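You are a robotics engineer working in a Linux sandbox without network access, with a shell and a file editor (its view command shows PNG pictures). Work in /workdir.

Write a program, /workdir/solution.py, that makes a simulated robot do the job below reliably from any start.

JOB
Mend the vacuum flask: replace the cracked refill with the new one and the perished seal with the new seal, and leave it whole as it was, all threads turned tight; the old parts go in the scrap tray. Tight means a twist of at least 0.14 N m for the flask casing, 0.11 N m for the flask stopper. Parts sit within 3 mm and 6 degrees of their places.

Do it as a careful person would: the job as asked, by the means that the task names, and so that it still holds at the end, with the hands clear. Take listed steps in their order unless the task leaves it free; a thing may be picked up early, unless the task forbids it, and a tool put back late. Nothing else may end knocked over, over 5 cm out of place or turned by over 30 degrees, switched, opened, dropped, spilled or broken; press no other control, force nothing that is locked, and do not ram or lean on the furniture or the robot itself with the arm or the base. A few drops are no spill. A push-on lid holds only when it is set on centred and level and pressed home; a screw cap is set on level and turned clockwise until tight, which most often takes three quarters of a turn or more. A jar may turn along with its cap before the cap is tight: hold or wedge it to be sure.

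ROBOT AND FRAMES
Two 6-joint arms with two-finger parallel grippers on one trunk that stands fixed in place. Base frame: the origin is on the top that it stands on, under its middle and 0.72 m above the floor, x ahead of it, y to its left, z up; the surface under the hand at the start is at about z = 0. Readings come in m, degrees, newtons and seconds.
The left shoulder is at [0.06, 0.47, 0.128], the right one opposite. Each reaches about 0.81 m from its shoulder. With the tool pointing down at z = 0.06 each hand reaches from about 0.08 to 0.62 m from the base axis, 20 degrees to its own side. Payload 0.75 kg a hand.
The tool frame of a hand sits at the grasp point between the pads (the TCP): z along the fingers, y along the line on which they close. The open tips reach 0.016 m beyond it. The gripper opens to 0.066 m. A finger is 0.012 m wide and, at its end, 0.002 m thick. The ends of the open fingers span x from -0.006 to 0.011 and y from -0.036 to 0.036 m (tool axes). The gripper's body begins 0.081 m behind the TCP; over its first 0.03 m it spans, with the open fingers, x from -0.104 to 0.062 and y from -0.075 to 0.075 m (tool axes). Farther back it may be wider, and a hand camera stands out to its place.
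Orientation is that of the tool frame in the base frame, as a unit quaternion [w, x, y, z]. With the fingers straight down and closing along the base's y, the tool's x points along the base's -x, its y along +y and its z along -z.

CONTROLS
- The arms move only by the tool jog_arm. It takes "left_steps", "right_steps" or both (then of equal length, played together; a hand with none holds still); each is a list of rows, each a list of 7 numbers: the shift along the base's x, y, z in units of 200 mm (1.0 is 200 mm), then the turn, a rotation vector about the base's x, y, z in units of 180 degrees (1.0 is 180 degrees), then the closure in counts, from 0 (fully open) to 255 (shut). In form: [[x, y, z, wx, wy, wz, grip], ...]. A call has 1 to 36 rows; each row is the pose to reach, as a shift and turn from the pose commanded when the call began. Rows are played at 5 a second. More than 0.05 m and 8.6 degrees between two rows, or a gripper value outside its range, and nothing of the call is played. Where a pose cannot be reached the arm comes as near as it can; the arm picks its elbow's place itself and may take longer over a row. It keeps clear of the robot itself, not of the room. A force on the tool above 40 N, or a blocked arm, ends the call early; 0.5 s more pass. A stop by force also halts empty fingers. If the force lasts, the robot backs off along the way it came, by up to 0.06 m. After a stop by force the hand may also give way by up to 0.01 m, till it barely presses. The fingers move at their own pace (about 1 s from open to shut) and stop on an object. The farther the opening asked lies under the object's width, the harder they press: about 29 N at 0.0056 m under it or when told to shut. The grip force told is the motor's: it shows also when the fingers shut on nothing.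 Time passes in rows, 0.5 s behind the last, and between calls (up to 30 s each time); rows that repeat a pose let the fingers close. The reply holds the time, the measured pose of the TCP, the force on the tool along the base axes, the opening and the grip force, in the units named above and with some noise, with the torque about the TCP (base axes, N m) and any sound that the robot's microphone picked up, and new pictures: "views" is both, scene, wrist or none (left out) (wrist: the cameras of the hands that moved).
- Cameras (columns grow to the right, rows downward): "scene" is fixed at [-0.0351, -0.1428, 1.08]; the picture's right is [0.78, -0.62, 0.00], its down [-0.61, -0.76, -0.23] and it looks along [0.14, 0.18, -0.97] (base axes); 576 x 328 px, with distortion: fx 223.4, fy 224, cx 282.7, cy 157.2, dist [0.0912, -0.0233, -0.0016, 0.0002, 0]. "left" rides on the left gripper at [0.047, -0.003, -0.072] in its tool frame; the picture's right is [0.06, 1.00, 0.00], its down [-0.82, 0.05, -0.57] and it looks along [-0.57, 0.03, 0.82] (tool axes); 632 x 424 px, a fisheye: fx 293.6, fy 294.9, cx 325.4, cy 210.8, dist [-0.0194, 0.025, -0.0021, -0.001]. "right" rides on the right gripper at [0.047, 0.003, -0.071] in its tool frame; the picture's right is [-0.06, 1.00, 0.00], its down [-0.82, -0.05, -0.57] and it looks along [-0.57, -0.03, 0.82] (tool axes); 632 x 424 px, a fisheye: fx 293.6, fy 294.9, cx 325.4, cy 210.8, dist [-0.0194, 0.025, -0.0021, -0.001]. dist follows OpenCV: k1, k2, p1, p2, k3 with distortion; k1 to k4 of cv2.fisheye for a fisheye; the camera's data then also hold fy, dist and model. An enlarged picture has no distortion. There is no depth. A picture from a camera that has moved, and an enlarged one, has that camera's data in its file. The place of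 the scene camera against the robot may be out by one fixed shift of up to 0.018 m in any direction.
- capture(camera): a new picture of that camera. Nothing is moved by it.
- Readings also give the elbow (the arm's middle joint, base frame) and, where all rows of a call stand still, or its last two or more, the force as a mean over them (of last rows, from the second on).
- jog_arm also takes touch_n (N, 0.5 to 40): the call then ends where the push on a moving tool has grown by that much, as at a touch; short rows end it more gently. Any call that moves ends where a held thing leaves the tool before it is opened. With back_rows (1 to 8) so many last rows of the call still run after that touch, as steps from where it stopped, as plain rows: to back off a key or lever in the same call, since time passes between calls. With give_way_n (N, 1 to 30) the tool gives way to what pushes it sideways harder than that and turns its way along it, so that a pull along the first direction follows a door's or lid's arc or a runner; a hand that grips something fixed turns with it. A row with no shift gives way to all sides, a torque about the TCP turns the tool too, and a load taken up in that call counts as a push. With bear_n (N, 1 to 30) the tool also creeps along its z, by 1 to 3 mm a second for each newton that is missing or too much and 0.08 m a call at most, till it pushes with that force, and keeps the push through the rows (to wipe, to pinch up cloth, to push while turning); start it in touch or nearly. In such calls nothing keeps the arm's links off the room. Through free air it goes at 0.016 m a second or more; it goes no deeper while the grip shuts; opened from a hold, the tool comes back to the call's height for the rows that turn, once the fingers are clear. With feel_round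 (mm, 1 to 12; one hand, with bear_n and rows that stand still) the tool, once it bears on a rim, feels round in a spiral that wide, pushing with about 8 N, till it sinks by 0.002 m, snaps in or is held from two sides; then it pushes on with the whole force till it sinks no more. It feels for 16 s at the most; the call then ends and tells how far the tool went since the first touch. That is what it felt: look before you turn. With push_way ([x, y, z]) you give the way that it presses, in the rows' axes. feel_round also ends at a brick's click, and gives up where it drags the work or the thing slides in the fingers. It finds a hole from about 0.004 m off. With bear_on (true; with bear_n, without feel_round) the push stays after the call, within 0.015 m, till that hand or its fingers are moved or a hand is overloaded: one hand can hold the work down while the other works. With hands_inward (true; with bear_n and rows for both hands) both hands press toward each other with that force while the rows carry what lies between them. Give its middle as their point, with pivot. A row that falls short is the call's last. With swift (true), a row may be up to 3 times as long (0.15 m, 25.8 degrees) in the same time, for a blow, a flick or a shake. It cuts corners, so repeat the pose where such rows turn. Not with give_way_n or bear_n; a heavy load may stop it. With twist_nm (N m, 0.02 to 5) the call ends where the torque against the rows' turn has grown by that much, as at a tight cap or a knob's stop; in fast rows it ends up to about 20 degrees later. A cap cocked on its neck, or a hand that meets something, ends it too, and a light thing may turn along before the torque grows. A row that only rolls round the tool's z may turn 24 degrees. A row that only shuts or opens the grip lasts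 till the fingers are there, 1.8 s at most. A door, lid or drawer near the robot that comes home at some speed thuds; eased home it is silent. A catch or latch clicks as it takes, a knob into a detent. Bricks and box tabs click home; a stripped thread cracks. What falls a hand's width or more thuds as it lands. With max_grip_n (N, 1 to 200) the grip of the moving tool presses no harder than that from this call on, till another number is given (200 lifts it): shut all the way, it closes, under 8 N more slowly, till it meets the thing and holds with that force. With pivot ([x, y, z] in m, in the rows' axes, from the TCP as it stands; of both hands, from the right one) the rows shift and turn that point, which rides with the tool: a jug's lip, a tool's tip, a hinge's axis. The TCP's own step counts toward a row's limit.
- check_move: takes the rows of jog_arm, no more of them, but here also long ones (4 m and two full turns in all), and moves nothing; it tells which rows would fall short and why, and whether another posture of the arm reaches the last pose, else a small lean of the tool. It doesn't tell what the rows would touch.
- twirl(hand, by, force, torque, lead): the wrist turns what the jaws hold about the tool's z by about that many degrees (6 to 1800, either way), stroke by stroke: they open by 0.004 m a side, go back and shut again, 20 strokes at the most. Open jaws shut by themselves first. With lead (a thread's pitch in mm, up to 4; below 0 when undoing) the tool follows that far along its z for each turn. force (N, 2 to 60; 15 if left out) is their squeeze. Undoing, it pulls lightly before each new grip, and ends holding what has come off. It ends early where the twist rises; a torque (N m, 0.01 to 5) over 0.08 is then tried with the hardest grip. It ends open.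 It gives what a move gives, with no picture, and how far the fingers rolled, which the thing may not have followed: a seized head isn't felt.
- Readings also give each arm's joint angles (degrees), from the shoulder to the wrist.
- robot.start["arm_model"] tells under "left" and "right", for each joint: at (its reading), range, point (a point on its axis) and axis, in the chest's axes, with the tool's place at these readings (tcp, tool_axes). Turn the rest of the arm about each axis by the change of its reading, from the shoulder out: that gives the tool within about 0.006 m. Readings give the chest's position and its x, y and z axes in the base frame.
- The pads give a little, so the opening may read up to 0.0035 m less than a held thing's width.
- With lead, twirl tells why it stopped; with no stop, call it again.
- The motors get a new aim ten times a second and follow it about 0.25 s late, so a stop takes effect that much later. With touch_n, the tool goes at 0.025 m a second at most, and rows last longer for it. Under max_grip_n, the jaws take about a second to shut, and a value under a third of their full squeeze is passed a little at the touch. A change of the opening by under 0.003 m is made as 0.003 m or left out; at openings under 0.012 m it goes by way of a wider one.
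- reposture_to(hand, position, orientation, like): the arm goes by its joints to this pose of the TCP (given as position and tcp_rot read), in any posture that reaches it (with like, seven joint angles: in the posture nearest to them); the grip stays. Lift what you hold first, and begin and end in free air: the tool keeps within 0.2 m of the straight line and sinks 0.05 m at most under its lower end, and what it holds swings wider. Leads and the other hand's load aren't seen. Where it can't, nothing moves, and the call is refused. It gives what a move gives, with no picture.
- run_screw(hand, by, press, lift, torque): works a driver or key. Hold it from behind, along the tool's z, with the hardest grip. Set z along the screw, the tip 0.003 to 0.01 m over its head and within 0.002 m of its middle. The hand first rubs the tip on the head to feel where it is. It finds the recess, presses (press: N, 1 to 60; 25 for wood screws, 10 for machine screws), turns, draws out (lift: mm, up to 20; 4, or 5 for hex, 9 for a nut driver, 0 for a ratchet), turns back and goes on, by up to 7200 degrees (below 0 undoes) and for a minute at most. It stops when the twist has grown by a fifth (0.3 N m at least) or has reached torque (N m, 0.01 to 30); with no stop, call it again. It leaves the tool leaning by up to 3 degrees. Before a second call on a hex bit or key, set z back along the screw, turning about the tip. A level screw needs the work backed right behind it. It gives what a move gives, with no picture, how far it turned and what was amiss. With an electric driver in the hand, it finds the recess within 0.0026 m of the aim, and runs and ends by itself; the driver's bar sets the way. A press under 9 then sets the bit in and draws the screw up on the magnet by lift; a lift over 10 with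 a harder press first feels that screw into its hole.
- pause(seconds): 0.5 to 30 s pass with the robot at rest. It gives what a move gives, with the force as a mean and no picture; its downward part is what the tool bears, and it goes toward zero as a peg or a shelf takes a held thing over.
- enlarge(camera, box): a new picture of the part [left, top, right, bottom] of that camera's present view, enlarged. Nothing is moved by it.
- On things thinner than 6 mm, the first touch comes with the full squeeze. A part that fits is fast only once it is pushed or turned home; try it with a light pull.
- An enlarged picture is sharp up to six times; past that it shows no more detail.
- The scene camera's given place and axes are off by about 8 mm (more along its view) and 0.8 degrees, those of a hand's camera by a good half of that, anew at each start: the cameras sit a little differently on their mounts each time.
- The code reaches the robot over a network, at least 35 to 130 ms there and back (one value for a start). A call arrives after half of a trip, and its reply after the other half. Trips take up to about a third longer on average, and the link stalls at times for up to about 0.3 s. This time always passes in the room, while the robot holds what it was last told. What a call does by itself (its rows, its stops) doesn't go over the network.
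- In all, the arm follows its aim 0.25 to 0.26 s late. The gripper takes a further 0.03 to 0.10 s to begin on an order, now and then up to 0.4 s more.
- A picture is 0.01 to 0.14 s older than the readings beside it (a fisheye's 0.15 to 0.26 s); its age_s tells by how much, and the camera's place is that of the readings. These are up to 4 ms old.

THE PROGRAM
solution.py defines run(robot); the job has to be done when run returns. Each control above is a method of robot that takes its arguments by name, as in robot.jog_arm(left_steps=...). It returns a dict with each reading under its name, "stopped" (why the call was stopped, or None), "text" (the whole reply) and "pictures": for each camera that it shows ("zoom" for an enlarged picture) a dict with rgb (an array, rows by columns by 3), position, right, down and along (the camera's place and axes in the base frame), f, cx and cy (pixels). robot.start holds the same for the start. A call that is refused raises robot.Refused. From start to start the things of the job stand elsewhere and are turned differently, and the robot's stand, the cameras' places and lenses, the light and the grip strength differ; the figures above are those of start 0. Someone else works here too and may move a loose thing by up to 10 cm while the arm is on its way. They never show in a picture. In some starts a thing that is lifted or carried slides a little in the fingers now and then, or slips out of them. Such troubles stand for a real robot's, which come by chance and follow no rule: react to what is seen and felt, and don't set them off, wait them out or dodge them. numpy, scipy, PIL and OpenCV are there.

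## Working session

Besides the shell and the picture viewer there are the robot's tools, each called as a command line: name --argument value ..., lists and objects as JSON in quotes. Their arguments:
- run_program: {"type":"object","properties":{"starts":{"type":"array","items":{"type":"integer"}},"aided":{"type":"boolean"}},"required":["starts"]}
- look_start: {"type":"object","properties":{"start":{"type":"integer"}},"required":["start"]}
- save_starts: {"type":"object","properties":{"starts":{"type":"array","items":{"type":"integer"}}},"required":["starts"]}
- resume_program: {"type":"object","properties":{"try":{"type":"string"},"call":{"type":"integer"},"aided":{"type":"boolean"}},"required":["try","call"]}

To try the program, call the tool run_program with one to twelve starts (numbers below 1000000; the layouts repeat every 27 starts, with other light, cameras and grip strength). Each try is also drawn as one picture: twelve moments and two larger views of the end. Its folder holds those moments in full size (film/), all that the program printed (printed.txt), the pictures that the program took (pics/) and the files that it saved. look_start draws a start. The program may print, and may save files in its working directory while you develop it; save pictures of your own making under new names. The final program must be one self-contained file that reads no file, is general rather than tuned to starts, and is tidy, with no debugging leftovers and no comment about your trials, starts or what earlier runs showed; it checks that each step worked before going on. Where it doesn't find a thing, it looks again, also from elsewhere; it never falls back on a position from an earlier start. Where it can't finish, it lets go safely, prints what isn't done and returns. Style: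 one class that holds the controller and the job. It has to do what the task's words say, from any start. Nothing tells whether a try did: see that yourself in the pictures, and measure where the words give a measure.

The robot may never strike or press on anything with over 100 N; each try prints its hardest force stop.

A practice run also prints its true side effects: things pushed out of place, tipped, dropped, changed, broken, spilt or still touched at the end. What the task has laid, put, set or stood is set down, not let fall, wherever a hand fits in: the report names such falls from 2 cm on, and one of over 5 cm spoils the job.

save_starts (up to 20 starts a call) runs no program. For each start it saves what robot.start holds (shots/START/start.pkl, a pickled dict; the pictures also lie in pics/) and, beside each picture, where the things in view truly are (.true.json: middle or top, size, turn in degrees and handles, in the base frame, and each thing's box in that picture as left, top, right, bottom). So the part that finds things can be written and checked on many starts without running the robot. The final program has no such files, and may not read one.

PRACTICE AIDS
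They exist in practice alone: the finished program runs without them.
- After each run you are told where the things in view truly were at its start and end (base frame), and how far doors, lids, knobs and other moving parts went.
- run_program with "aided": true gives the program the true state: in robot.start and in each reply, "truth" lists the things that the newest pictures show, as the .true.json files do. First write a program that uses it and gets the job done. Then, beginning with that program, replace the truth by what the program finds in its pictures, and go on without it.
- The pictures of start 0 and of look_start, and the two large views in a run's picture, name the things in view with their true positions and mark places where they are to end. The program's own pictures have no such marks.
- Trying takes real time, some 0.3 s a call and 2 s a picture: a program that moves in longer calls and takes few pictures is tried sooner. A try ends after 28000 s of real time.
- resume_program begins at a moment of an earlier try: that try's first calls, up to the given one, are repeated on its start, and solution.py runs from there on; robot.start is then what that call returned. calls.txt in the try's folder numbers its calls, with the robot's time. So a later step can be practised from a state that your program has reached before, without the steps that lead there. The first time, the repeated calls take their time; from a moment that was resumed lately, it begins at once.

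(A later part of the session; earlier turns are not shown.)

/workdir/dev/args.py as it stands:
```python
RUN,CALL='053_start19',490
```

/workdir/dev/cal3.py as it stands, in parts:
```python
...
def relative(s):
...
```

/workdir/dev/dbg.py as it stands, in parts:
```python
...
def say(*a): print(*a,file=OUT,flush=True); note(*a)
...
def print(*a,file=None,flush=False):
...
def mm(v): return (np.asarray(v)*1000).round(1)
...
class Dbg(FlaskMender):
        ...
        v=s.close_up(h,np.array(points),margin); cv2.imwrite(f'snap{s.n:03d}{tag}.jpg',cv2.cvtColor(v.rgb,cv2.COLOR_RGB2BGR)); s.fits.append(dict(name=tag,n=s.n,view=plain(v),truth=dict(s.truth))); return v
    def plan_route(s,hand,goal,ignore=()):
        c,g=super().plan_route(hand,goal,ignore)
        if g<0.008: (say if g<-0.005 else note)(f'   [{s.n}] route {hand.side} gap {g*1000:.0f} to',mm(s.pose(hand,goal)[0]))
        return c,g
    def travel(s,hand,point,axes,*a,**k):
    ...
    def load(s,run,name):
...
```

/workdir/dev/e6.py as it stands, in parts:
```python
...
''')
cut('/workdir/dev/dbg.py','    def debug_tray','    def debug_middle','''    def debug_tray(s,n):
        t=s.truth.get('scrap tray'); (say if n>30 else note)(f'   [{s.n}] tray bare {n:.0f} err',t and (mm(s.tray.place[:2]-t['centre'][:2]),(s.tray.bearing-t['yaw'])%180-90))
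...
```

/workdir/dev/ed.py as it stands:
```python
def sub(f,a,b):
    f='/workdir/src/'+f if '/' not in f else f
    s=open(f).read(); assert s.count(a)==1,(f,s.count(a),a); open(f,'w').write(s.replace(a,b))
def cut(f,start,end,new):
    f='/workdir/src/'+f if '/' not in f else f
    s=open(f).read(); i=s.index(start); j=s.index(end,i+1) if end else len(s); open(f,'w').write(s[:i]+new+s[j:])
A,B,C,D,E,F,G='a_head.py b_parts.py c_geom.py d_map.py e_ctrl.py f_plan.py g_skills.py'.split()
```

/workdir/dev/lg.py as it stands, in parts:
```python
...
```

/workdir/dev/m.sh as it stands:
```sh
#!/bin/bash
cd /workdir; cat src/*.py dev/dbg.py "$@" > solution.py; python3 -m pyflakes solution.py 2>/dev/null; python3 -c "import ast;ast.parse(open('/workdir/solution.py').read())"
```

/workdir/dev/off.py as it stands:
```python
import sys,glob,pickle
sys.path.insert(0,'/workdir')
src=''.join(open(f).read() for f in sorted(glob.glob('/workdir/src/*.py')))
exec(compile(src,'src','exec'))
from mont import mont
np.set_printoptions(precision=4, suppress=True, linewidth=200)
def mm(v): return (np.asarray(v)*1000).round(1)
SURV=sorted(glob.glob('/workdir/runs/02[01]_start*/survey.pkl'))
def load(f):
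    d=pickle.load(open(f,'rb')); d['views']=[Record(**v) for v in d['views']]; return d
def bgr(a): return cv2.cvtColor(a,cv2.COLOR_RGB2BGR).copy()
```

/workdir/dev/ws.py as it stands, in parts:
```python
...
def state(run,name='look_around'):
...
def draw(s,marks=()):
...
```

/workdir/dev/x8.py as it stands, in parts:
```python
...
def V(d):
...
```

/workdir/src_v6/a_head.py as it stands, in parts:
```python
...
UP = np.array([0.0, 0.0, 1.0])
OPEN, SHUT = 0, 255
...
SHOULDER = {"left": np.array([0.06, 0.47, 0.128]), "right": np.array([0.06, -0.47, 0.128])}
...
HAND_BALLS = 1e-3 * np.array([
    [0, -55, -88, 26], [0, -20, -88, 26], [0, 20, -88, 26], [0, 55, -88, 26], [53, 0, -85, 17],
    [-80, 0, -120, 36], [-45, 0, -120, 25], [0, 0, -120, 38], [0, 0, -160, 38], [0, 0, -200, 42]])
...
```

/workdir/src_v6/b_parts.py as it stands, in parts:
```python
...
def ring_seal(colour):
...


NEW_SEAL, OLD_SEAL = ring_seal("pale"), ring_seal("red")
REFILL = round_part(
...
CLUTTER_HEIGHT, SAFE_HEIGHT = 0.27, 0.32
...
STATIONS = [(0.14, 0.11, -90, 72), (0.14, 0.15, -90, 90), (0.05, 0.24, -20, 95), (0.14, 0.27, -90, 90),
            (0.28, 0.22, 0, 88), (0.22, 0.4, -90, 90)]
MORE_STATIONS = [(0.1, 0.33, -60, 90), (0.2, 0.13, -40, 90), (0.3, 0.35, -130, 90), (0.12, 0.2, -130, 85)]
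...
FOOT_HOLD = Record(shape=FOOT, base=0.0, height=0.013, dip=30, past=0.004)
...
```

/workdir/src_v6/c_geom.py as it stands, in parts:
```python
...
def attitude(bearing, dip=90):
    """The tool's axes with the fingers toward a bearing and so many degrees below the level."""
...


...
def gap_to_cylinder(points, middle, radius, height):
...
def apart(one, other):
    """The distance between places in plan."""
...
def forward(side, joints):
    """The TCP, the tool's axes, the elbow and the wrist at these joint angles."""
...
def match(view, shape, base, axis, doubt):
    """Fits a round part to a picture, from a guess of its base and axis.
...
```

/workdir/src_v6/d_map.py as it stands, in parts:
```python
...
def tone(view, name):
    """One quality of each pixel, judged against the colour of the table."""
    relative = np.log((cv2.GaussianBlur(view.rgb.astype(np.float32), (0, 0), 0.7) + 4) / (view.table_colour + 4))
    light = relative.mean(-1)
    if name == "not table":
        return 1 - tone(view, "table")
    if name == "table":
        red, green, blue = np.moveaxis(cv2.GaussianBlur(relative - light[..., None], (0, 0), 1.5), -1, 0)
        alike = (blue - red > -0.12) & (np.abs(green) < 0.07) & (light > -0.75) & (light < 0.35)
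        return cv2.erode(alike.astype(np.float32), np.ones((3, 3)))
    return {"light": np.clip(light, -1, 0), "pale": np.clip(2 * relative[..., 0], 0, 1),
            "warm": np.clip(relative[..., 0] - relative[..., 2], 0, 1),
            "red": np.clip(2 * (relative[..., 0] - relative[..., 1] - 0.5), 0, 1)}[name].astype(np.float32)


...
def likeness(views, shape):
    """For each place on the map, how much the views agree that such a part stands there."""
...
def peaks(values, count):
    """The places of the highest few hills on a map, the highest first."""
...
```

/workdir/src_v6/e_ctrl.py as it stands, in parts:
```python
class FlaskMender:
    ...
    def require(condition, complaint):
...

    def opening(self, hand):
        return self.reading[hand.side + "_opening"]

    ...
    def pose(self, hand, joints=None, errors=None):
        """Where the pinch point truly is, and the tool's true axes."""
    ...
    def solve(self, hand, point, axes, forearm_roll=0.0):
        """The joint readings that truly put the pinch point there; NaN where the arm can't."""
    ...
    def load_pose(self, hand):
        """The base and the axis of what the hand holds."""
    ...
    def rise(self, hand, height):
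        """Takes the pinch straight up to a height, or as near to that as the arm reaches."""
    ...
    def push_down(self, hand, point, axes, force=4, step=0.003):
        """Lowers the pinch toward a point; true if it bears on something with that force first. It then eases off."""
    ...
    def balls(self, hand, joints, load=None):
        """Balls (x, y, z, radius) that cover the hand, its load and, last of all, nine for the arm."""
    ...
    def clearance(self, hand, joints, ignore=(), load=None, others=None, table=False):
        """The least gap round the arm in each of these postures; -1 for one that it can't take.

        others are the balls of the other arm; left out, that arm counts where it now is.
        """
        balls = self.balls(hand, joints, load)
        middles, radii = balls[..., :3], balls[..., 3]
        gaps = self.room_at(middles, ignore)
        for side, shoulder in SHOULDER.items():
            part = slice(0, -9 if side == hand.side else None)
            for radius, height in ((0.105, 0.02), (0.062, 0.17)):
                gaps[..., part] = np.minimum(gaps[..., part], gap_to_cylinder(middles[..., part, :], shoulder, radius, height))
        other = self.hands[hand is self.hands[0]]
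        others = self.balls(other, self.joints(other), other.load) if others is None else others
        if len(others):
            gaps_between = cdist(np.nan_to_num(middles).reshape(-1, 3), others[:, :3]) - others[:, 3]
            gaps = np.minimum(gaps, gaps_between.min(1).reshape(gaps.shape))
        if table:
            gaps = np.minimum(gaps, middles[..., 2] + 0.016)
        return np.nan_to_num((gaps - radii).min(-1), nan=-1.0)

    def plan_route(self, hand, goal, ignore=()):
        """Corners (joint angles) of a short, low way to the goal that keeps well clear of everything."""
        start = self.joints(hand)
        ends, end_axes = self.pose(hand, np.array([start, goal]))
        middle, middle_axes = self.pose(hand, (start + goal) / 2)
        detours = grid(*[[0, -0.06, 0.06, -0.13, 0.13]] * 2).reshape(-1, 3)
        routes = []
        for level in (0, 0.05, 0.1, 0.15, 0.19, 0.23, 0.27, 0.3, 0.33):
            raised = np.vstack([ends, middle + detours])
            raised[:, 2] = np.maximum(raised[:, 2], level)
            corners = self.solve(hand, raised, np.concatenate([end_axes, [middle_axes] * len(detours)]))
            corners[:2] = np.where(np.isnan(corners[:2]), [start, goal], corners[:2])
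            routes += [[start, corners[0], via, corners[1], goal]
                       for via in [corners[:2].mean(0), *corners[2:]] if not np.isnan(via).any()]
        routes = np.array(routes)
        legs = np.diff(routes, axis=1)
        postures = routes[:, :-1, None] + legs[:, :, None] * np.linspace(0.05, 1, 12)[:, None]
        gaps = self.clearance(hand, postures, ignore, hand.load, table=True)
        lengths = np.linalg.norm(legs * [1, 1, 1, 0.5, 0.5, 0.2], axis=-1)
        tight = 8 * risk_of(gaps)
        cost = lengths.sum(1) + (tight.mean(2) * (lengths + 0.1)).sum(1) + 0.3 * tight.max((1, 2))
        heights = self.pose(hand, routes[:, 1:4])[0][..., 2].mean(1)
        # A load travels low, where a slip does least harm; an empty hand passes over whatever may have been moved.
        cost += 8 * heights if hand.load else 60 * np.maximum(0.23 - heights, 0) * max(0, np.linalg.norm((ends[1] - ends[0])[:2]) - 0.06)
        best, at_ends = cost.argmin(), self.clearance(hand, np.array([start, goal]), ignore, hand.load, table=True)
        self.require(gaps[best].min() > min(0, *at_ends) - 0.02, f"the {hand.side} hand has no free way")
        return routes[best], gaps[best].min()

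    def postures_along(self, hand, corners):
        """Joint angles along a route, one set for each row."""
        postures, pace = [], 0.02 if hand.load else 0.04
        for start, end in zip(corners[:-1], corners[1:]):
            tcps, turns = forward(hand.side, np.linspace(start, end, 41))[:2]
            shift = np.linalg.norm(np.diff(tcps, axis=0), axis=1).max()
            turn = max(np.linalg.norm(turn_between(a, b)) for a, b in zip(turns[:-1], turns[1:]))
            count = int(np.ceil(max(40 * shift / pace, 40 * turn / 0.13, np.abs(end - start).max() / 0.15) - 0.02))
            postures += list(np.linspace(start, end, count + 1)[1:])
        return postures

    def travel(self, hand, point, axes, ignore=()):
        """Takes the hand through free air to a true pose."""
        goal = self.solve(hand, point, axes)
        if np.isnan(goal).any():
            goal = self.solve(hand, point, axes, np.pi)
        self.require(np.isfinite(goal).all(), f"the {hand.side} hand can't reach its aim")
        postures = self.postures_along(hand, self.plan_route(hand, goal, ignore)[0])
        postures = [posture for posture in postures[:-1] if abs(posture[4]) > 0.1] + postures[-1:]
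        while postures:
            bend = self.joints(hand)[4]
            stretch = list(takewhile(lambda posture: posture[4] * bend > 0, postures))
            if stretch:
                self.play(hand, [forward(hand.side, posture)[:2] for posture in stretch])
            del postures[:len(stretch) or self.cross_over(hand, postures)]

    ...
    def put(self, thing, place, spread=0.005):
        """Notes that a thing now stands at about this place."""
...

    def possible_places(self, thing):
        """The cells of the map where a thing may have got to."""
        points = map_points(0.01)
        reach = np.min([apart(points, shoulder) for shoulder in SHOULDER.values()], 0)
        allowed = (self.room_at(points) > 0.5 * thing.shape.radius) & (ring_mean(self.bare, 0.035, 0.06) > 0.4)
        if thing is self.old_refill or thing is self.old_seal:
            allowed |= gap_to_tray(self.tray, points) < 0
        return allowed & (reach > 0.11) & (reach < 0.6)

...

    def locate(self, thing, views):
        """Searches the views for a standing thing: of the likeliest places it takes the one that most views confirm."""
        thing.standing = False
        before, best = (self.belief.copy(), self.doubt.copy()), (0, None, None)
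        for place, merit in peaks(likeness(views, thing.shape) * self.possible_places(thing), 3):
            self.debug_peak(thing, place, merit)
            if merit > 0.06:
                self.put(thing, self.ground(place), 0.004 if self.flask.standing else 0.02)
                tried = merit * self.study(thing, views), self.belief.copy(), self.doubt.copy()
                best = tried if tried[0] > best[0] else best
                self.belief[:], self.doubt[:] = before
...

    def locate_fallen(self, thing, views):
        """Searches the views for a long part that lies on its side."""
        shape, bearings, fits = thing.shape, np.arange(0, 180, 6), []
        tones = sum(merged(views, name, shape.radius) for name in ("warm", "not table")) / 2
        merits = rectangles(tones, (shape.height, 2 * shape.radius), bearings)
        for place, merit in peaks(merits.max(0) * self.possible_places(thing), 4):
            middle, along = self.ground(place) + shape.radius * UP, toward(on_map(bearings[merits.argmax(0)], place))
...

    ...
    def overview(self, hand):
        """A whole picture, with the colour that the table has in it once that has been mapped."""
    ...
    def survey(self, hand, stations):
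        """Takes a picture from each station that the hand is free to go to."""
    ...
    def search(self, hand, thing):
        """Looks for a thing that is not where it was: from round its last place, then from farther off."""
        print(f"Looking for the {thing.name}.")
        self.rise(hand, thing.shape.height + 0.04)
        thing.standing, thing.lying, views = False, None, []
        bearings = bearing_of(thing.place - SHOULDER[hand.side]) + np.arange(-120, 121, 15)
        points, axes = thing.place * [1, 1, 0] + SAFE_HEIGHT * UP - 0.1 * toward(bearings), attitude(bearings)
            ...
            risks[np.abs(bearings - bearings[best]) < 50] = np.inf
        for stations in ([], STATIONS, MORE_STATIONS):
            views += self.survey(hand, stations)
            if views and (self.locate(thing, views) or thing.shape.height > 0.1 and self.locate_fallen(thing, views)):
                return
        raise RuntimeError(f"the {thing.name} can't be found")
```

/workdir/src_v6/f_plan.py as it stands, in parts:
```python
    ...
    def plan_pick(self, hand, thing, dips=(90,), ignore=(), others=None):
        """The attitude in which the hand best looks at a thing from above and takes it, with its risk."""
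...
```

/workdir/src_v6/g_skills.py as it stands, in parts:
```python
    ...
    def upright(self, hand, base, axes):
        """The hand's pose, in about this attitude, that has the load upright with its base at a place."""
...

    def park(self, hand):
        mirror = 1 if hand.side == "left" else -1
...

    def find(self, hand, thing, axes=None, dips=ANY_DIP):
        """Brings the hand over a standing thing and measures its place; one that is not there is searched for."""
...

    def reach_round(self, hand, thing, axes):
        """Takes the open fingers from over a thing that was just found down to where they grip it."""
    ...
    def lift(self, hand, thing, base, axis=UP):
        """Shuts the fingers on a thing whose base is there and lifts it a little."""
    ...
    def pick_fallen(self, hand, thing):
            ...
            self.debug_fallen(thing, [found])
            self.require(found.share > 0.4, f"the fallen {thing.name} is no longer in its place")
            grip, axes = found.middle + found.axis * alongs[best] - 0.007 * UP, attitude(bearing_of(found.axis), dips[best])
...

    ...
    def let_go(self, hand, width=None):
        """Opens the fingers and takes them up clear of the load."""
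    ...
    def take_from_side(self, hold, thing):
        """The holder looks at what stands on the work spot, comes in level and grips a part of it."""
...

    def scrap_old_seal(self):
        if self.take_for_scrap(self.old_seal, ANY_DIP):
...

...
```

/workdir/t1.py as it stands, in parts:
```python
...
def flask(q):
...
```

View /workdir/v/a.png

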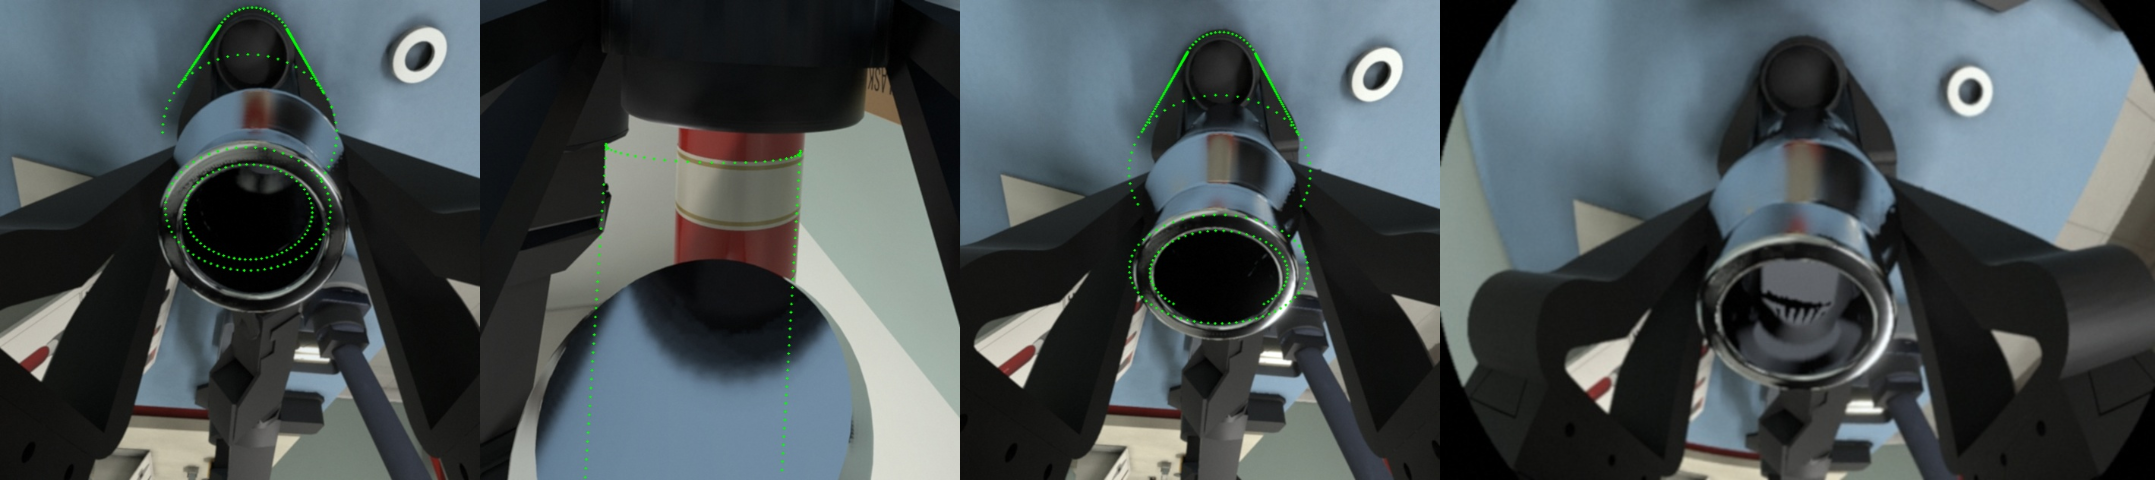

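```bash
cd /workdir; python3 dev/lg.py 058_start22 123 128 | cut -c1-200; cd dev; cat > x11.py <<'E'
from ws import *
s=state('058_start22','grip_flask'); log=pickle.load(open('/workdir/runs/058_start22/log.pkl','rb'))['log']
h=s.holder; h.load=None; print(h.side,[(t.name,mm(t.place)) for t in s.things if t.standing], s.work)
R={n:r for n,c,k,r in log}; K={n:(c,k) for n,c,k,r in log}
def J(r,side): return np.radians(np.delete(r[side+'_joint angles'],2))
for hh in s.hands: s.q[hh.side]=J(R[123],hh.side)
goal=J(R[127],h.side); print(np.degrees(s.q[h.side]).round(),np.degrees(goal).round())
corners,g=s.plan_route(h,goal); print(g, mm(s.pose(h,corners)[0]))
for q in s.postures_along(h,corners):
    b=s.balls(h,q); d=gap_to_cylinder(b[:,:3],s.refill.place,0.0235,0.145)-b[:,3]
    print(mm(s.pose(h,q)[0]).round(), 'all %.0f'%(1000*s.clearance(h,q,table=True)),'refill %.0f ball %d'%(1000*d.min(),d.argmin()))
cv2.imwrite('/workdir/v/m.png',cv2.resize(draw(s),None,fx=2,fy=2))
E
python3 x11.py
```

```text
123 pause
125 19 [  16.8  490.3 -168.4] 60.7 0 r p[238.3  86.2 163. ] o0.066 g0.1 F[-0.8, -3.6, 1.7] T[-0.03, 0.01, -0.11]  
126 reposture_to
127 3 [-55.   20.9 -40.6] 13.1 0 r p[108.4 162.5  51.9] o0.066 g0.0 F[-0.9, -4.2, 2.8] T[-0.03, -0.11, -0.1]  
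128 pause
right [('flask', array([ 70.5, 250.3,   0. ])), ('new refill', array([235.9, 143.9,   0. ])), ('new seal', array([250.5, -14.9,  -0. ]))] namespace(spot=array([0.07, 0.25, 0.  ]), bearing=np.float64(104.20427644726072), risk=np.float64(1.0790297188060305), rest=array([ 1.4493,  0.9392,  1.1101, -1.7525, -0.3009,  1.564 ]), closed=np.float64(0.023999999999999928))
[ 22. -30.  96.   1. 114. -67.] [ 80.  38.  89. -76. -20.  62.]
-0.0037220641401642454 [[ 225.6 -400.6  323.1]
 [ 225.6 -400.6  323.1]
 [ 323.2 -184.8  254.4]
 [  88.8  178.3   50. ]
 [  88.8  178.3   43.5]]
[ 247. -393.  311.] all 149 refill 484 ball 17
[ 267. -383.  300.] all 153 refill 465 ball 17
[ 286. -370.  291.] all 159 refill 447 ball 17
[ 303. -354.  283.] all 164 refill 428 ball 17
[ 318. -334.  277.] all 168 refill 410 ball 17
[ 329. -310.  272.] all 173 refill 391 ball 17
[ 336. -283.  267.] all 177 refill 371 ball 17
[ 338. -253.  263.] all 178 refill 351 ball 3
[ 334. -220.  259.] all 181 refill 322 ball 3
[ 323. -185.  254.] all 183 refill 292 ball 3
[ 326. -148.  253.] all 187 refill 263 ball 3
[ 326. -111.  250.] all 188 refill 233 ball 3
[322. -74. 244.] all 189 refill 201 ball 1
[315. -39. 237.] all 167 refill 167 ball 1
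[304.  -4. 227.] all 132 refill 132 ball 0
[290.  29. 215.] all 97 refill 97 ball 0
[273.  60. 200.] all 64 refill 64 ball 0
[253.  88. 184.] all 36 refill 36 ball 0
[230. 112. 166.] all 23 refill 23 ball 0
[205. 134. 145.] all 6 refill 6 ball 6
[178. 152. 123.] all -10 refill -10 ball 7
[149. 165. 100.] all 3 refill 3 ball 8
[119. 174.  75.] all 21 refill 21 ball 10
[ 89. 178.  50.] all 21 refill 32 ball 12
[ 89. 178.  44.] all 19 refill 32 ball 12
```

```bash
cd /workdir; for d in runs/058_start* runs/053_start*; do echo "${d##*/}: $(grep -h ' route ' $d/more.txt | awk '$5<4' | sed 's/  */ /g; s/ route//; s/gap //' | head -8 | tr '\n' ';' | cut -c1-400)"; done
```

```text
058_start1: 
058_start13: 
058_start14: 
058_start20: 
058_start21: 
058_start22:  [124] right -3 to [ 88.9 177.4 48. ];
058_start23: 
058_start24:  [268] left -16 to [220. 235. 130.1];
058_start25: 
058_start26: 
058_start9:  [84] left -19 to [ 141.2 -109.1 48. ]; [541] right -20 to [ 29.1 -193.8 42. ]; [545] right -17 to [ 48.5 -302.7 320. ];
053_start1: 
053_start13:  [459] left 0 to [ 99.1 -86.6 42. ]; [512] left -7 to [ 127.7 -195.1 48.1]; [804] left -12 to [220. 400. 320.];
053_start14: 
053_start16: 
053_start18: 
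053_start19: 
053_start6: 
053_start9:  [90] left -19 to [ 141. -109.4 48. ];
```

```bash
cd /workdir; ls runs/058_start22/pics | grep png | tail -22; python3 dev/lg.py 058_start22 584 596 | cut -c1-170; python3 - <<'E'
import pickle
log=pickle.load(open('/workdir/runs/058_start22/log.pkl','rb'))['log']
for n,c,k,r in log:
    if n in (588,594): print(n,r['left_joint angles'],r['left_position'],r['left_elbow'],r['stopped'])
log=pickle.load(open('/workdir/runs/053_start13/log.pkl','rb'))['log']
E
grep -h "robot's body" runs/*/out.txt | cut -c1-60 | wc -l; grep -l "robot's body" runs/*/out.txt; grep -h -m1 "robot's body" runs/058_start22/calls.txt | cut -c1-600
```

```text
511_zoom.png
519_zoom.png
539_zoom.png
542_zoom.png
546_left.png
549_left.png
552_left.png
556_zoom.png
564_zoom.png
576_left.png
579_left.png
583_left.png
586_zoom.png
596_left.png
599_left.png
603_left.png
606_zoom.png
616_left.png
619_left.png
623_left.png
626_zoom.png
633_zoom.png
585 1 [ 2.6 -1.3 -2.6] 0.9 0 l p[211.1 257.8  81.2] o0.066 g0.1 F[-2.7, 2.2, 0.2] T[0.05, 0.03, -0.06]  
586 3 [ -1.7   3.  -17.8] 0.7 0 l p[212.8 257.5  68.9] o0.066 g0.1 F[0.7, -0.8, 2.5] T[0.06, 0.06, -0.03]  
587 3 [  0.5   2.3 -17.3] 0.7 0 l p[214.1 259.3  53.6] o0.066 g0.1 F[0.2, 0.1, 1.6] T[0.03, 0.08, -0.07]  
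588 3 [ -0.9   1.1 -17.1] 0.6 0 l p[213.7 259.5  52.9] o0.066 g0.1 F[1.1, -0.3, 2.7] T[0.04, 0.09, -0.06]  
589 1 [  0.5   1.6 -16.4] 0.7 0 l p[213.6 259.6  52.7] o0.066 g0.1 F[0.7, -0.4, 2.4] T[0.06, 0.07, -0.11]  
590 1 [  0.6   1.5 -16.2] 0.6 0 l p[213.5 259.7  52.6] o0.066 g0.0 F[-0.1, 0.2, 1.9] T[0.03, 0.04, -0.09]  
591 1 [  0.7   1.4 -16.1] 0.6 0 l p[213.4 259.8  52.4] o0.066 g0.1 F[0.6, 0.0, 3.2] T[0.04, 0.07, -0.06]  
592 1 [  0.8   1.3 -15.9] 0.6 0 l p[213.4 260.   52.2] o0.066 g0.1 F[0.8, 0.4, 2.0] T[0.03, 0.06, -0.05]  
593 1 [  0.8   1.1 -15.7] 0.6 0 l p[213.3 260.1  52.1] o0.066 g0.0 F[-0.5, 0.1, 1.9] T[0.03, 0.04, -0.03]  
594 1 [  0.9   1.  -15.6] 0.6 0 l p[213.2 260.2  52. ] o0.066 g0.1 F[0.0, -1.1, 2.0] T[0.04, 0.06, -0.05]  
595 2 [0. 0. 0.] 0.0 255 l p[213.8 260.1  51.8] o0.0413 g18.0 F[1.0, -0.8, 3.0] T[0.01, 0.07, -0.11]  
596 pause
588 [42.0, -21.5, 0.0, 155.4, 43.6, 22.8, 112.3] [0.2137, 0.2595, 0.0529] [0.0189, 0.5069, 0.429] None
594 [42.0, -21.5, 0.0, 155.6, 43.6, 22.8, 112.3] [0.2132, 0.2602, 0.052] [0.019, 0.5061, 0.429] None
23
runs/044_start13/out.txt
runs/044_start14/out.txt
runs/053_start13/out.txt
runs/058_start22/out.txt
```

```bash
cd /workdir; grep -h "robot's body" runs/044_start13/more.txt runs/044_start14/more.txt runs/053_start13/more.txt | cut -c1-40| head -20; python3 - <<'E'
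import pickle,re,cv2,numpy as np
for run in ('044_start13','044_start14','053_start13'):
    ns=[int(re.search(r'\[(\d+)\]',l).group(1)) for l in open(f'/workdir/runs/{run}/out.txt') if "robot's body" in l]
    for n,c,k,r in pickle.load(open(f'/workdir/runs/{run}/log.pkl','rb'))['log']:
        if n in (ns[0],ns[-1]):
            sd='left' if 'left_steps' in k else 'right'; print(run,n,sd,r[sd+'_joint angles'],r[sd+'_position'],np.round(np.array(k[sd+'_steps'][-1][:3])*200,1))
d='/workdir/runs/058_start22/pics/'
ims=[cv2.imread(d+f) for f in ('623_left.png','626_zoom.png','633_zoom.png')]; ims=[cv2.resize(i,(int(i.shape[1]*420/i.shape[0]),420)) for i in ims]
cv2.imwrite('/workdir/v/a.png',np.hstack(ims))
E
```

```text
   !! [85] jog_arm ["left hand out of re
   !! [86] jog_arm ["left hand out of re
   !! [100] jog_arm ["left hand out of r
   !! [116] jog_arm ["left hand out of r
   !! [123] jog_arm ["left hand out of r
   !! [133] jog_arm ["left hand out of r
   !! [89] jog_arm ["right hand out of r
>> grip_flask: stopped (right hand): the
RuntimeError: stopped (right hand): the 
   !! [105] jog_arm ["right hand out of 
   !! [106] jog_arm ["right hand out of 
   !! [583] jog_arm ["right hand out of 
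   !! [584] jog_arm ["right hand out of 
   !! [585] jog_arm ["right hand out of 
   !! [586] jog_arm ["right hand out of 
   !! [587] jog_arm ["right hand out of 
   !! [588] jog_arm ["right hand out of 
044_start13 85 left [105.6, 17.6, 0.0, 70.7, -50.1, 60.6, 45.1] [0.0413, -0.0945, 0.2961] [-374.9 -492.6 -252.9]
044_start13 133 left [103.0, 14.1, 0.0, 90.2, -64.3, 39.8, 67.6] [0.0474, -0.0983, 0.2385] [-205.2   15.3 -189.9]Traceback (most recent call last):
  File "<stdin>", line 3, in <module>
AttributeError: 'NoneType' object has no attribute 'group'
```

View /workdir/v/a.png

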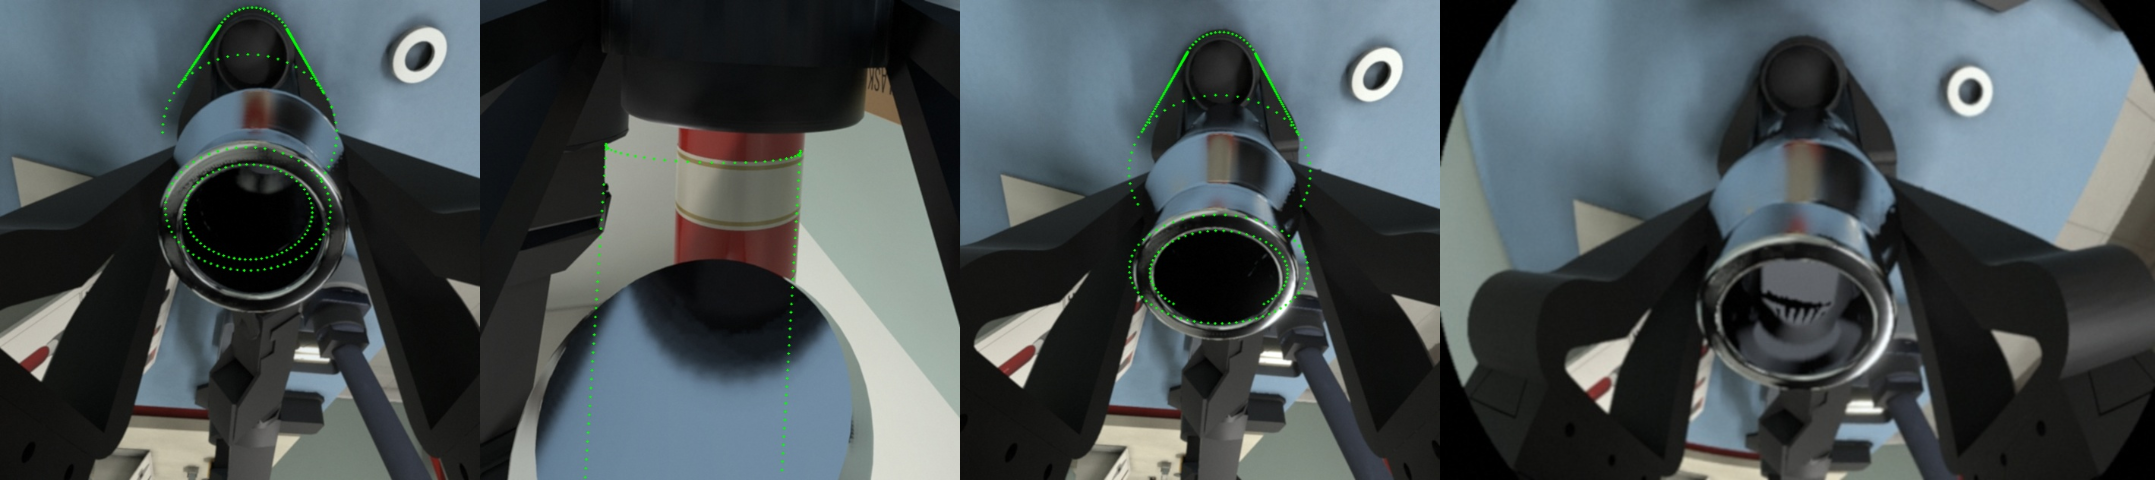

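```bash
cd /workdir/dev; cat > x12.py <<'E'
from off import *
import re
for run in ('053_start13','058_start22'):
    ns=[int(re.search(r'\[(\d+)\]',l).group(1)) for l in open(f'/workdir/runs/{run}/out.txt') if "robot's body" in l and '!!' in l]
    for n,c,k,r in pickle.load(open(f'/workdir/runs/{run}/log.pkl','rb'))['log']:
        if n in (ns[0],ns[-1]):
            sd='left' if 'left_steps' in k else 'right'; print(run,n,sd,r[sd+'_joint angles'],r[sd+'_position'],np.round(np.array(k[sd+'_steps'][-1][:3])*200,1),r[sd+'_opening'])
            q=np.radians(np.delete(r[sd+'_joint angles'],2)); tcp,ax,el,wr=forward(sd,q)
            print('  wrist',mm(wr-SHOULDER[sd]*[1,1,0]).round()); 
            for b in HAND_BALLS[[0,3,4,5,7,9]]: p=tcp+ax@b[:3]-SHOULDER[sd]*[1,1,0]; print('    ',mm(b).round(),mm(p).round(),'r %.0f'%(1000*np.hypot(*p[:2])))
d='/workdir/runs/058_start22/pics/'
ims=[cv2.imread(d+f) for f in ('623_left.png','626_zoom.png','633_zoom.png')]; ims=[cv2.resize(i,(int(i.shape[1]*420/i.shape[0]),420)) for i in ims]
cv2.imwrite('/workdir/v/a.png',np.hstack(ims))
E
python3 x12.py; ls ../runs/058_start22/film
```

```text
053_start13 583 right [100.9, -27.2, 0.0, 150.4, 0.7, 55.3, -112.0] [0.0254, -0.3015, 0.0582] [  1.   -1.4 -16.5] 0.0655
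  wrist [-32. 164. 258.]
     [  0. -55. -88.  26.] [-63. 213. 148.] r 222
     [  0.  55. -88.  26.] [ -4. 120. 145.] r 120
     [ 53.   0. -85.  17.] [ 11. 195. 143.] r 195
     [ -80.    0. -120.   36.] [-100.  123.  178.] r 158
     [   0.    0. -120.   38.] [-33. 166. 178.] r 169
     [   0.    0. -200.   42.] [-32. 164. 258.] r 167
053_start13 588 right [100.9, -27.2, 0.0, 150.4, 0.7, 55.3, -112.0] [0.0255, -0.3016, 0.058] [  0.4  -1.  -14.1] 0.0655
  wrist [-32. 164. 258.]
     [  0. -55. -88.  26.] [-63. 213. 148.] r 222
     [  0.  55. -88.  26.] [ -4. 120. 145.] r 120
     [ 53.   0. -85.  17.] [ 11. 195. 143.] r 195
     [ -80.    0. -120.   36.] [-100.  123.  178.] r 158
     [   0.    0. -120.   38.] [-33. 166. 178.] r 169
     [   0.    0. -200.   42.] [-32. 164. 258.] r 167
058_start22 588 left [42.0, -21.5, 0.0, 155.4, 43.6, 22.8, 112.3] [0.2137, 0.2595, 0.0529] [ -0.9   1.1 -17.1] 0.066
  wrist [ 120. -108.  221.]
     [  0. -55. -88.  26.] [ 192. -149.  127.] r 243
     [  0.  55. -88.  26.] [  87. -182.  126.] r 202
     [ 53.   0. -85.  17.] [ 153. -210.  153.] r 259
     [ -80.    0. -120.   36.] [114. -85. 111.] r 142
     [   0.    0. -120.   38.] [ 134. -149.  154.] r 200
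     [   0.    0. -200.   42.] [ 120. -108.  221.] r 161
058_start22 594 left [42.0, -21.5, 0.0, 155.6, 43.6, 22.8, 112.3] [0.2132, 0.2602, 0.052] [  0.9   1.  -15.6] 0.066
  wrist [ 120. -108.  220.]
     [  0. -55. -88.  26.] [ 191. -148.  126.] r 241
     [  0.  55. -88.  26.] [  86. -181.  126.] r 201
     [ 53.   0. -85.  17.] [ 152. -209.  152.] r 258
     [ -80.    0. -120.   36.] [113. -84. 110.] r 141
     [   0.    0. -120.   38.] [ 133. -148.  153.] r 199
     [   0.    0. -200.   42.] [ 120. -108.  220.] r 161
00_0s.png
01_27s.png
02_91s.png
03_114s.png
04_163s.png
05_201s.png
06_282s.png
07_350s.png
08_482s.png
09_601s.png
10_788s.png
11_847s.png
```

View /workdir/v/a.png

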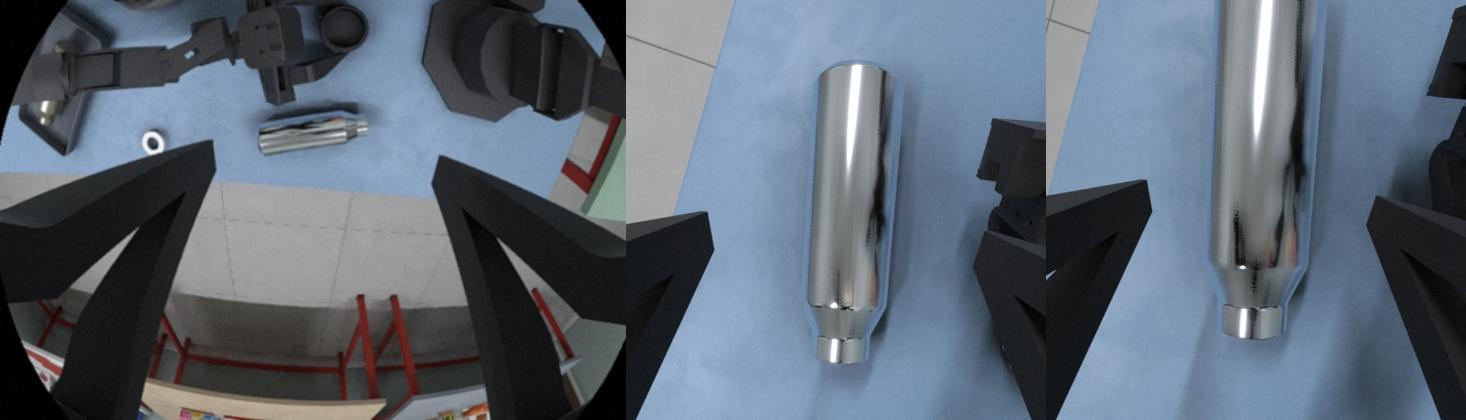

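```bash
cd /workdir/dev; python3 - <<'E'
from ed import *
sub(B,'ring_seal("pale"), ring_seal("red")','ring_seal("pale"), ring_seal("brown")')
sub(D,'''            "warm": np.clip(relative[..., 0] - relative[..., 2], 0, 1),
''','''            "warm": np.clip(relative[..., 0] - relative[..., 2], 0, 1),
            "brown": np.clip(2 * (relative[..., 0] - relative[..., 2] - 0.45), 0, 1),
''')
sub(E,"((0.105, 0.02), (0.062, 0.17))","((0.105, 0.02), (0.09, 0.17))")
sub(E,'''    def plan_route(self, hand, goal, ignore=()):
        """Corners (joint angles) of a short, low way to the goal that keeps well clear of everything."""
''','''    def plan_route(self, hand, goal):
        """Corners (joint angles) of a short, low way to the goal that keeps well clear of everything, and its least gap."""
''')
sub(E,"np.linspace(0.05, 1, 12)[:, None]\n        gaps = self.clearance(hand, postures, ignore, hand.load, table=True)","np.linspace(0.04, 1, 25)[:, None]\n        gaps = self.clearance(hand, postures, load=hand.load, table=True)")
cut(E,"        best, at_ends = cost.argmin()","    def postures_along",'''        # A way may begin closer to something than it should, as long as it leads off from there.
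        overlap = min(0, self.clearance(hand, start, load=hand.load, table=True))
        return routes[cost.argmin()], gaps[cost.argmin()].min() - overlap

''')
cut(E,"    def travel(self","        postures = [posture for posture in postures[:-1]",'''    def travel(self, hand, point, axes, may_ask=True):
        """Takes the hand through free air to a true pose; if the way is tight, it may ask the other hand to make way."""
        goal = self.solve(hand, point, axes)
        if np.isnan(goal).any():
            goal = self.solve(hand, point, axes, np.pi)
        self.require(np.isfinite(goal).all(), f"the {hand.side} hand can't reach its aim")
        route, gap = self.plan_route(hand, goal)
        if gap < 0.012 and may_ask and self.make_way_for(hand):
            route, gap = self.plan_route(hand, goal)
        self.require(gap > -0.006, f"the {hand.side} hand has no free way")
        postures = self.postures_along(hand, route)
''')
sub(E,"        other = self.hands[hand is self.hands[0]]\n","        other = self.other(hand)\n")
sub(E,"    def opening(self, hand):",'''    def other(self, hand):
        return self.hands[hand is self.hands[0]]

    def opening(self, hand):''')
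cut(G,"    def park(self, hand):","    def find(self",'''    def park(self, hand, may_ask=True):
        """Takes the hand back to its own side; true if it had to move."""
        mirror = 1 if hand.side == "left" else -1
        point = np.array([0.22, 0.4 * mirror, SAFE_HEIGHT])
        away = np.linalg.norm(self.pose(hand)[0] - point) > 0.03
        if away:
            self.travel(hand, point, attitude(-90 * mirror), may_ask)
        return away

    def make_way_for(self, hand):
        """Parks the other hand unless that is at work on something; true if it has moved."""
        other = self.other(hand)
        return not other.load and other.closure == OPEN and self.park(other, may_ask=False)

''')
sub(G,"found.share > 0.4, f\"the fallen","found.share > 0.25, f\"the fallen")
sub(E,"        self.rise(hand, thing.shape.height + 0.04)\n","        self.rise(hand, thing.shape.height + 0.04)\n        self.make_way_for(hand)\n")
sub(E,'''        for stations in ([], STATIONS, MORE_STATIONS):
            views += self.survey(hand, stations)
            if views and (self.locate(thing, views) or thing.shape.height > 0.1 and self.locate_fallen(thing, views)):
                return
''','''        for stations, within in (([], 0.16), (STATIONS, 0.25), (MORE_STATIONS, np.inf)):
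            views += self.survey(hand, stations)
            if views and (self.locate(thing, views, within) or self.locate_fallen(thing, views, within)):
                return
''')
sub(E,'''    def possible_places(self, thing):
        """The cells of the map where a thing may have got to."""''','''    def possible_places(self, thing, within):
        """The cells of the map where a thing may have got to, within so far of its last place."""''')
sub(E,"return allowed & (reach > 0.11) & (reach < 0.6)","return allowed & (reach > 0.11) & (reach < 0.6) & (apart(points, thing.place) < within)")
sub(E,"def locate(self, thing, views):","def locate(self, thing, views, within=np.inf):")
sub(E,"likeness(views, thing.shape) * self.possible_places(thing)","likeness(views, thing.shape) * self.possible_places(thing, within)")
sub(E,"def locate_fallen(self, thing, views):","def locate_fallen(self, thing, views, within):")
sub(E,"        tones = sum(merged","        if shape.height < 2 * shape.radius:\n            return False\n        tones = sum(merged")
sub(E,"merits.max(0) * self.possible_places(thing)","merits.max(0) * self.possible_places(thing, within)")
sub('/workdir/dev/dbg.py',"def plan_route(s,hand,goal,ignore=()):\n        c,g=super().plan_route(hand,goal,ignore)\n        if g<0.008: (say if g<-0.005 else note)","def plan_route(s,hand,goal):\n        c,g=super().plan_route(hand,goal)\n        if g<0.012: (say if g<0.004 else note)")
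E
grep -n "travel(" ../src/*.py | grep -i ignore; cat > x10.py <<'E'
from x8 import *
from ws import state
for run,n0,nm in (('058_start9',363,'scrap_old_refill'),('058_start14',479,'scrap_old_refill'),('058_start20',336,'scrap_old_refill'),('058_start24',394,'scrap_old_refill')):
    s=state(run,nm); fits=[f for f in pickle.load(open(f'/workdir/runs/{run}/log.pkl','rb'))['fits'] if f['name']=='over' and n0<f['n']<n0+110]
    s.old_seal.standing=False
    for k in range(0,len(fits)-2,3):
        vs=[V(f['view']) for f in fits[k:k+3]]; T=fits[k]['truth']['perished seal']['centre']
        print(run,k,vs[0].hand,[(int(1000*apart(p,np.array(T))),round(float(m),2)) for p,m in peaks(likeness(vs,OLD_SEAL)*s.possible_places(s.old_seal,np.inf),3)])
E
python3 x10.py
```

```text
058_start9 0 right [(10, 0.36), (424, 0.07), (249, 0.04)]
058_start9 3 right [(12, 0.2), (420, 0.08), (595, 0.04)]
058_start9 6 right [(9, 0.2), (422, 0.06), (421, 0.06)]
058_start9 9 right [(9, 0.3), (319, 0.07), (372, 0.04)]
058_start9 12 right [(982, 0.05), (979, 0.04), (606, 0.02)]
058_start9 15 left [(15, 0.13), (951, 0.07), (178, 0.05)]
058_start9 18 left [(230, 0.06), (968, 0.06), (358, 0.05)]
058_start9 21 left [(968, 0.09), (358, 0.09), (352, 0.08)]
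058_start9 24 left [(188, 0.05), (217, 0.03), (601, 0.02)]
058_start9 27 left [(13, 0.11), (976, 0.06), (984, 0.06)]
058_start14 0 left [(4, 0.18), (179, 0.04), (202, 0.03)]
058_start14 3 left [(4, 0.24), (233, 0.06), (186, 0.02)]
058_start14 6 left [(5, 0.29), (188, 0.07), (532, 0.06)]
058_start14 9 left [(2, 0.15), (242, 0.07), (191, 0.05)]
058_start14 12 left [(4, 0.2), (179, 0.04), (197, 0.03)]
058_start14 15 left [(3, 0.24), (233, 0.07), (186, 0.03)]
058_start14 18 left [(5, 0.29), (190, 0.07), (532, 0.06)]
058_start14 21 left [(2, 0.16), (243, 0.07), (390, 0.06)]
058_start14 24 left [(3, 0.2), (179, 0.04), (199, 0.03)]
058_start14 27 left [(2, 0.24), (233, 0.07), (186, 0.03)]
058_start20 0 left [(5, 0.36), (419, 0.05), (408, 0.05)]
058_start20 3 left [(5, 0.2), (357, 0.07), (326, 0.05)]
058_start20 6 left [(5, 0.3), (519, 0.03), (261, 0.03)]
058_start20 9 right [(968, 0.05), (944, 0.03), (961, 0.02)]
058_start20 12 right [(20, 0.24), (205, 0.06), (264, 0.02)]
058_start20 15 right [(25, 0.08), (265, 0.07), (935, 0.04)]
058_start20 18 right [(28, 0.06), (300, 0.06), (241, 0.05)]
058_start20 21 right [(269, 0.07), (970, 0.06), (300, 0.05)]
058_start20 24 right [(20, 0.19), (205, 0.06), (961, 0.04)]
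058_start20 27 right [(265, 0.07), (13, 0.04), (52, 0.03)]
058_start24 0 right [(7, 0.3), (506, 0.07), (161, 0.06)]
058_start24 3 right [(4, 0.15), (184, 0.05), (751, 0.04)]
058_start24 6 right [(4, 0.15), (69, 0.04), (188, 0.04)]
058_start24 9 right [(4, 0.3), (485, 0.07), (482, 0.02)]
058_start24 12 left [(5, 0.29), (74, 0.03), (147, 0.01)]
058_start24 15 left [(4, 0.28), (531, 0.07), (127, 0.05)]
058_start24 18 left [(4, 0.24), (70, 0.04), (120, 0.03)]
058_start24 21 left [(4, 0.24), (88, 0.04), (79, 0.03)]
058_start24 24 left [(5, 0.24), (74, 0.03), (151, 0.02)]
058_start24 27 left [(4, 0.35), (532, 0.07), (127, 0.04)]
```

```bash
cd /workdir; python3 - <<'E'
import glob,re
m={}
for f in glob.glob('/workdir/runs/05[38]_start*/more.txt'):
    seen=set()
    for l in open(f):
        if l.startswith('== saved look'): break
        r=re.match(r'\s+peak (.*?) \[.*\] ([\d.]+)',l)
        if r: m.setdefault((r.group(1),r.group(1) in seen),[]).append(float(r.group(2))); seen.add(r.group(1))
for k,v in m.items(): print(k,sorted(v)[:5],sorted(v)[-4:])
E
tail -1 runs/058_start21/out.txt | cut -c1-250; tail -1 runs/058_start25/out.txt | cut -c1-250
cat > dev/t_inhand.py <<'E'
def main(s):
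    s.load(RUN,'scrap_old_seal'); s.n=CALL; h=s.worker; flask=s.flask
    s.find(h,flask); s.park(h); s.take_from_side(FOOT_HOLD,flask)
    def shot(t,tag):
        v=s.overview(h); s.fits[-1].update(name='hand'+t.shape.key,tag=tag,pose=s.pose(h),load=(h.load.base,h.load.axis),grip=t.shape.grip)
    for t,cases in ((s.refill,((90,0),(72,0),(107,0.012),(55,0.0))),(s.casing,((90,0),(72,0.02),(107,0))),(s.seal,((90,0),(70,0),(108,0)))):
        for dip,d in cases:
            s.find(h,t); plan=s.plan_pick(h,t,[dip])
            if plan.risk>4: say('skip',t.name,dip,plan.risk); continue
            s.reach_round(h,t,plan.axes); s.rise(h,s.pose(h)[0][2]+d)
            spot=t.place.copy(); s.lift(h,t,t.place); shot(t,f'{dip} table')
            s.travel(h,*s.upright(h,flask.place+UP*0.085,attitude(s.work.bearing+180,dip))) if dip in (90,72,107) else None
            shot(t,f'{dip} foot')
            s.travel(h,*s.upright(h,spot+0.025*UP,plan.axes)); s.push_down(h,*s.upright(h,spot-0.008*UP,plan.axes)); s.put(t,s.load_pose(h)[0]*[1,1,0],0.003); s.let_go(h)
E
echo "RUN,CALL='053_start19',490" > dev/args.py; dev/m.sh dev/t_inhand.py dev/args.py
```

```text
('flask', False) [0.16, 0.17, 0.2, 0.21, 0.21] [0.35, 0.37, 0.37, 0.37]
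('flask', True) [0.03, 0.03, 0.05, 0.05, 0.05] [0.16, 0.18, 0.18, 0.2]
('new seal', False) [0.17, 0.23, 0.36, 0.38, 0.38] [0.46, 0.46, 0.47, 0.49]
('new seal', True) [0.03, 0.03, 0.03, 0.03, 0.03] [0.09, 0.09, 0.11, 0.11]
('new refill', False) [0.17, 0.18, 0.2, 0.2, 0.22] [0.4, 0.41, 0.45, 0.46]
('new refill', True) [0.12, 0.12, 0.12, 0.12, 0.12] [0.2, 0.21, 0.22, 0.23]
| look_around 40, grip_flask 100, unscrew_casing 231, park_casing 262, pull_old_seal 325, scrap_old_refi 363, scrap_old_seal 409, fit_new_refill 481, fit_new_seal 537, put_casing_on 610, tighten_casing 719, finish 751 | calls 751 t 918.7
| look_around 40, grip_flask 109, unscrew_casing 243, park_casing 273, pull_old_seal 333, scrap_old_refi 371, scrap_old_seal 422, fit_new_refill 490, fit_new_seal 573, put_casing_on 632, tighten_casing 725, finish 759 | calls 759 t 928.6
```

resume_program --try "053_start19" --call 490 --aided true

```text
start 19: the program ran to its end; ended at 1018 s after 328 calls; force stops 0; side effects: vac foot is still touched; picture: runs/059_start19/film.png
truly, at the start (base frame, m): flask foot middle [0.118, -0.031, 0.018], turned -107.0 degrees; new refill middle [0.212, -0.064, 0.073], turned 64.0 degrees; new seal middle [0.059, -0.116, 0.006], turned -112.0 degrees; flask casing middle [0.118, -0.031, 0.103], turned -107.0 degrees; flask cup middle [0.118, -0.031, 0.179], turned -107.0 degrees; scrap tray top [0.076, 0.212, 0.004], turned -87.0 degrees; leaflet middle [0.435, 0.118, 0.133], turned -80.0 degrees; scrap tray middle [0.076, 0.212, 0.015], turned -87.0 degrees; carton of flask cups middle [0.54, -0.5, 0.045], turned -85.0 degrees; mug middle [0.55, -0.27, 0.048], turned 110.0 degrees
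truly, at the end (base frame, m): flask foot middle [0.212, -0.193, 0.018], turned -137.0 degrees; new refill middle [0.093, -0.169, 0.073], turned 36.0 degrees; new seal middle [0.059, -0.116, 0.006], turned -112.0 degrees; flask casing middle [0.215, -0.304, 0.079], turned 166.0 degrees; flask cup middle [0.215, -0.304, 0.155], turned 166.0 degrees; cracked refill middle [0.093, 0.196, 0.028], turned 96.0 degrees; perished seal middle [0.084, 0.255, 0.01], turned 29.0 degrees; scrap tray top [0.081, 0.213, 0.004], turned -87.0 degrees; scrap tray middle [0.081, 0.213, 0.015], turned -87.0 degrees; mug middle [0.55, -0.27, 0.048], turned 110.0 degrees; leaflet middle [0.435, 0.118, 0.133], turned -80.0 degrees
```

```bash
cd /workdir; cut -c1-150 runs/059_start19/out.txt
```

```text
   [809] route right gap -2 to [ 71.5 -95.5  42. ]
skip new seal 90 4.359391460426573
   [812] route right gap -2 to [ 72.1 -96.   42. ]
skip new seal 70 19.820650209740332
   [815] route right gap 2 to [ 72.  -95.9  42. ]
skip new seal 108 30.981559146848145
|  | calls 818 t 1018.2
```

```bash
cd /workdir; echo "RUN,CALL='058_start21',409" > dev/args.py; dev/m.sh dev/t_inhand.py dev/args.py
```

```text
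(no output)
```

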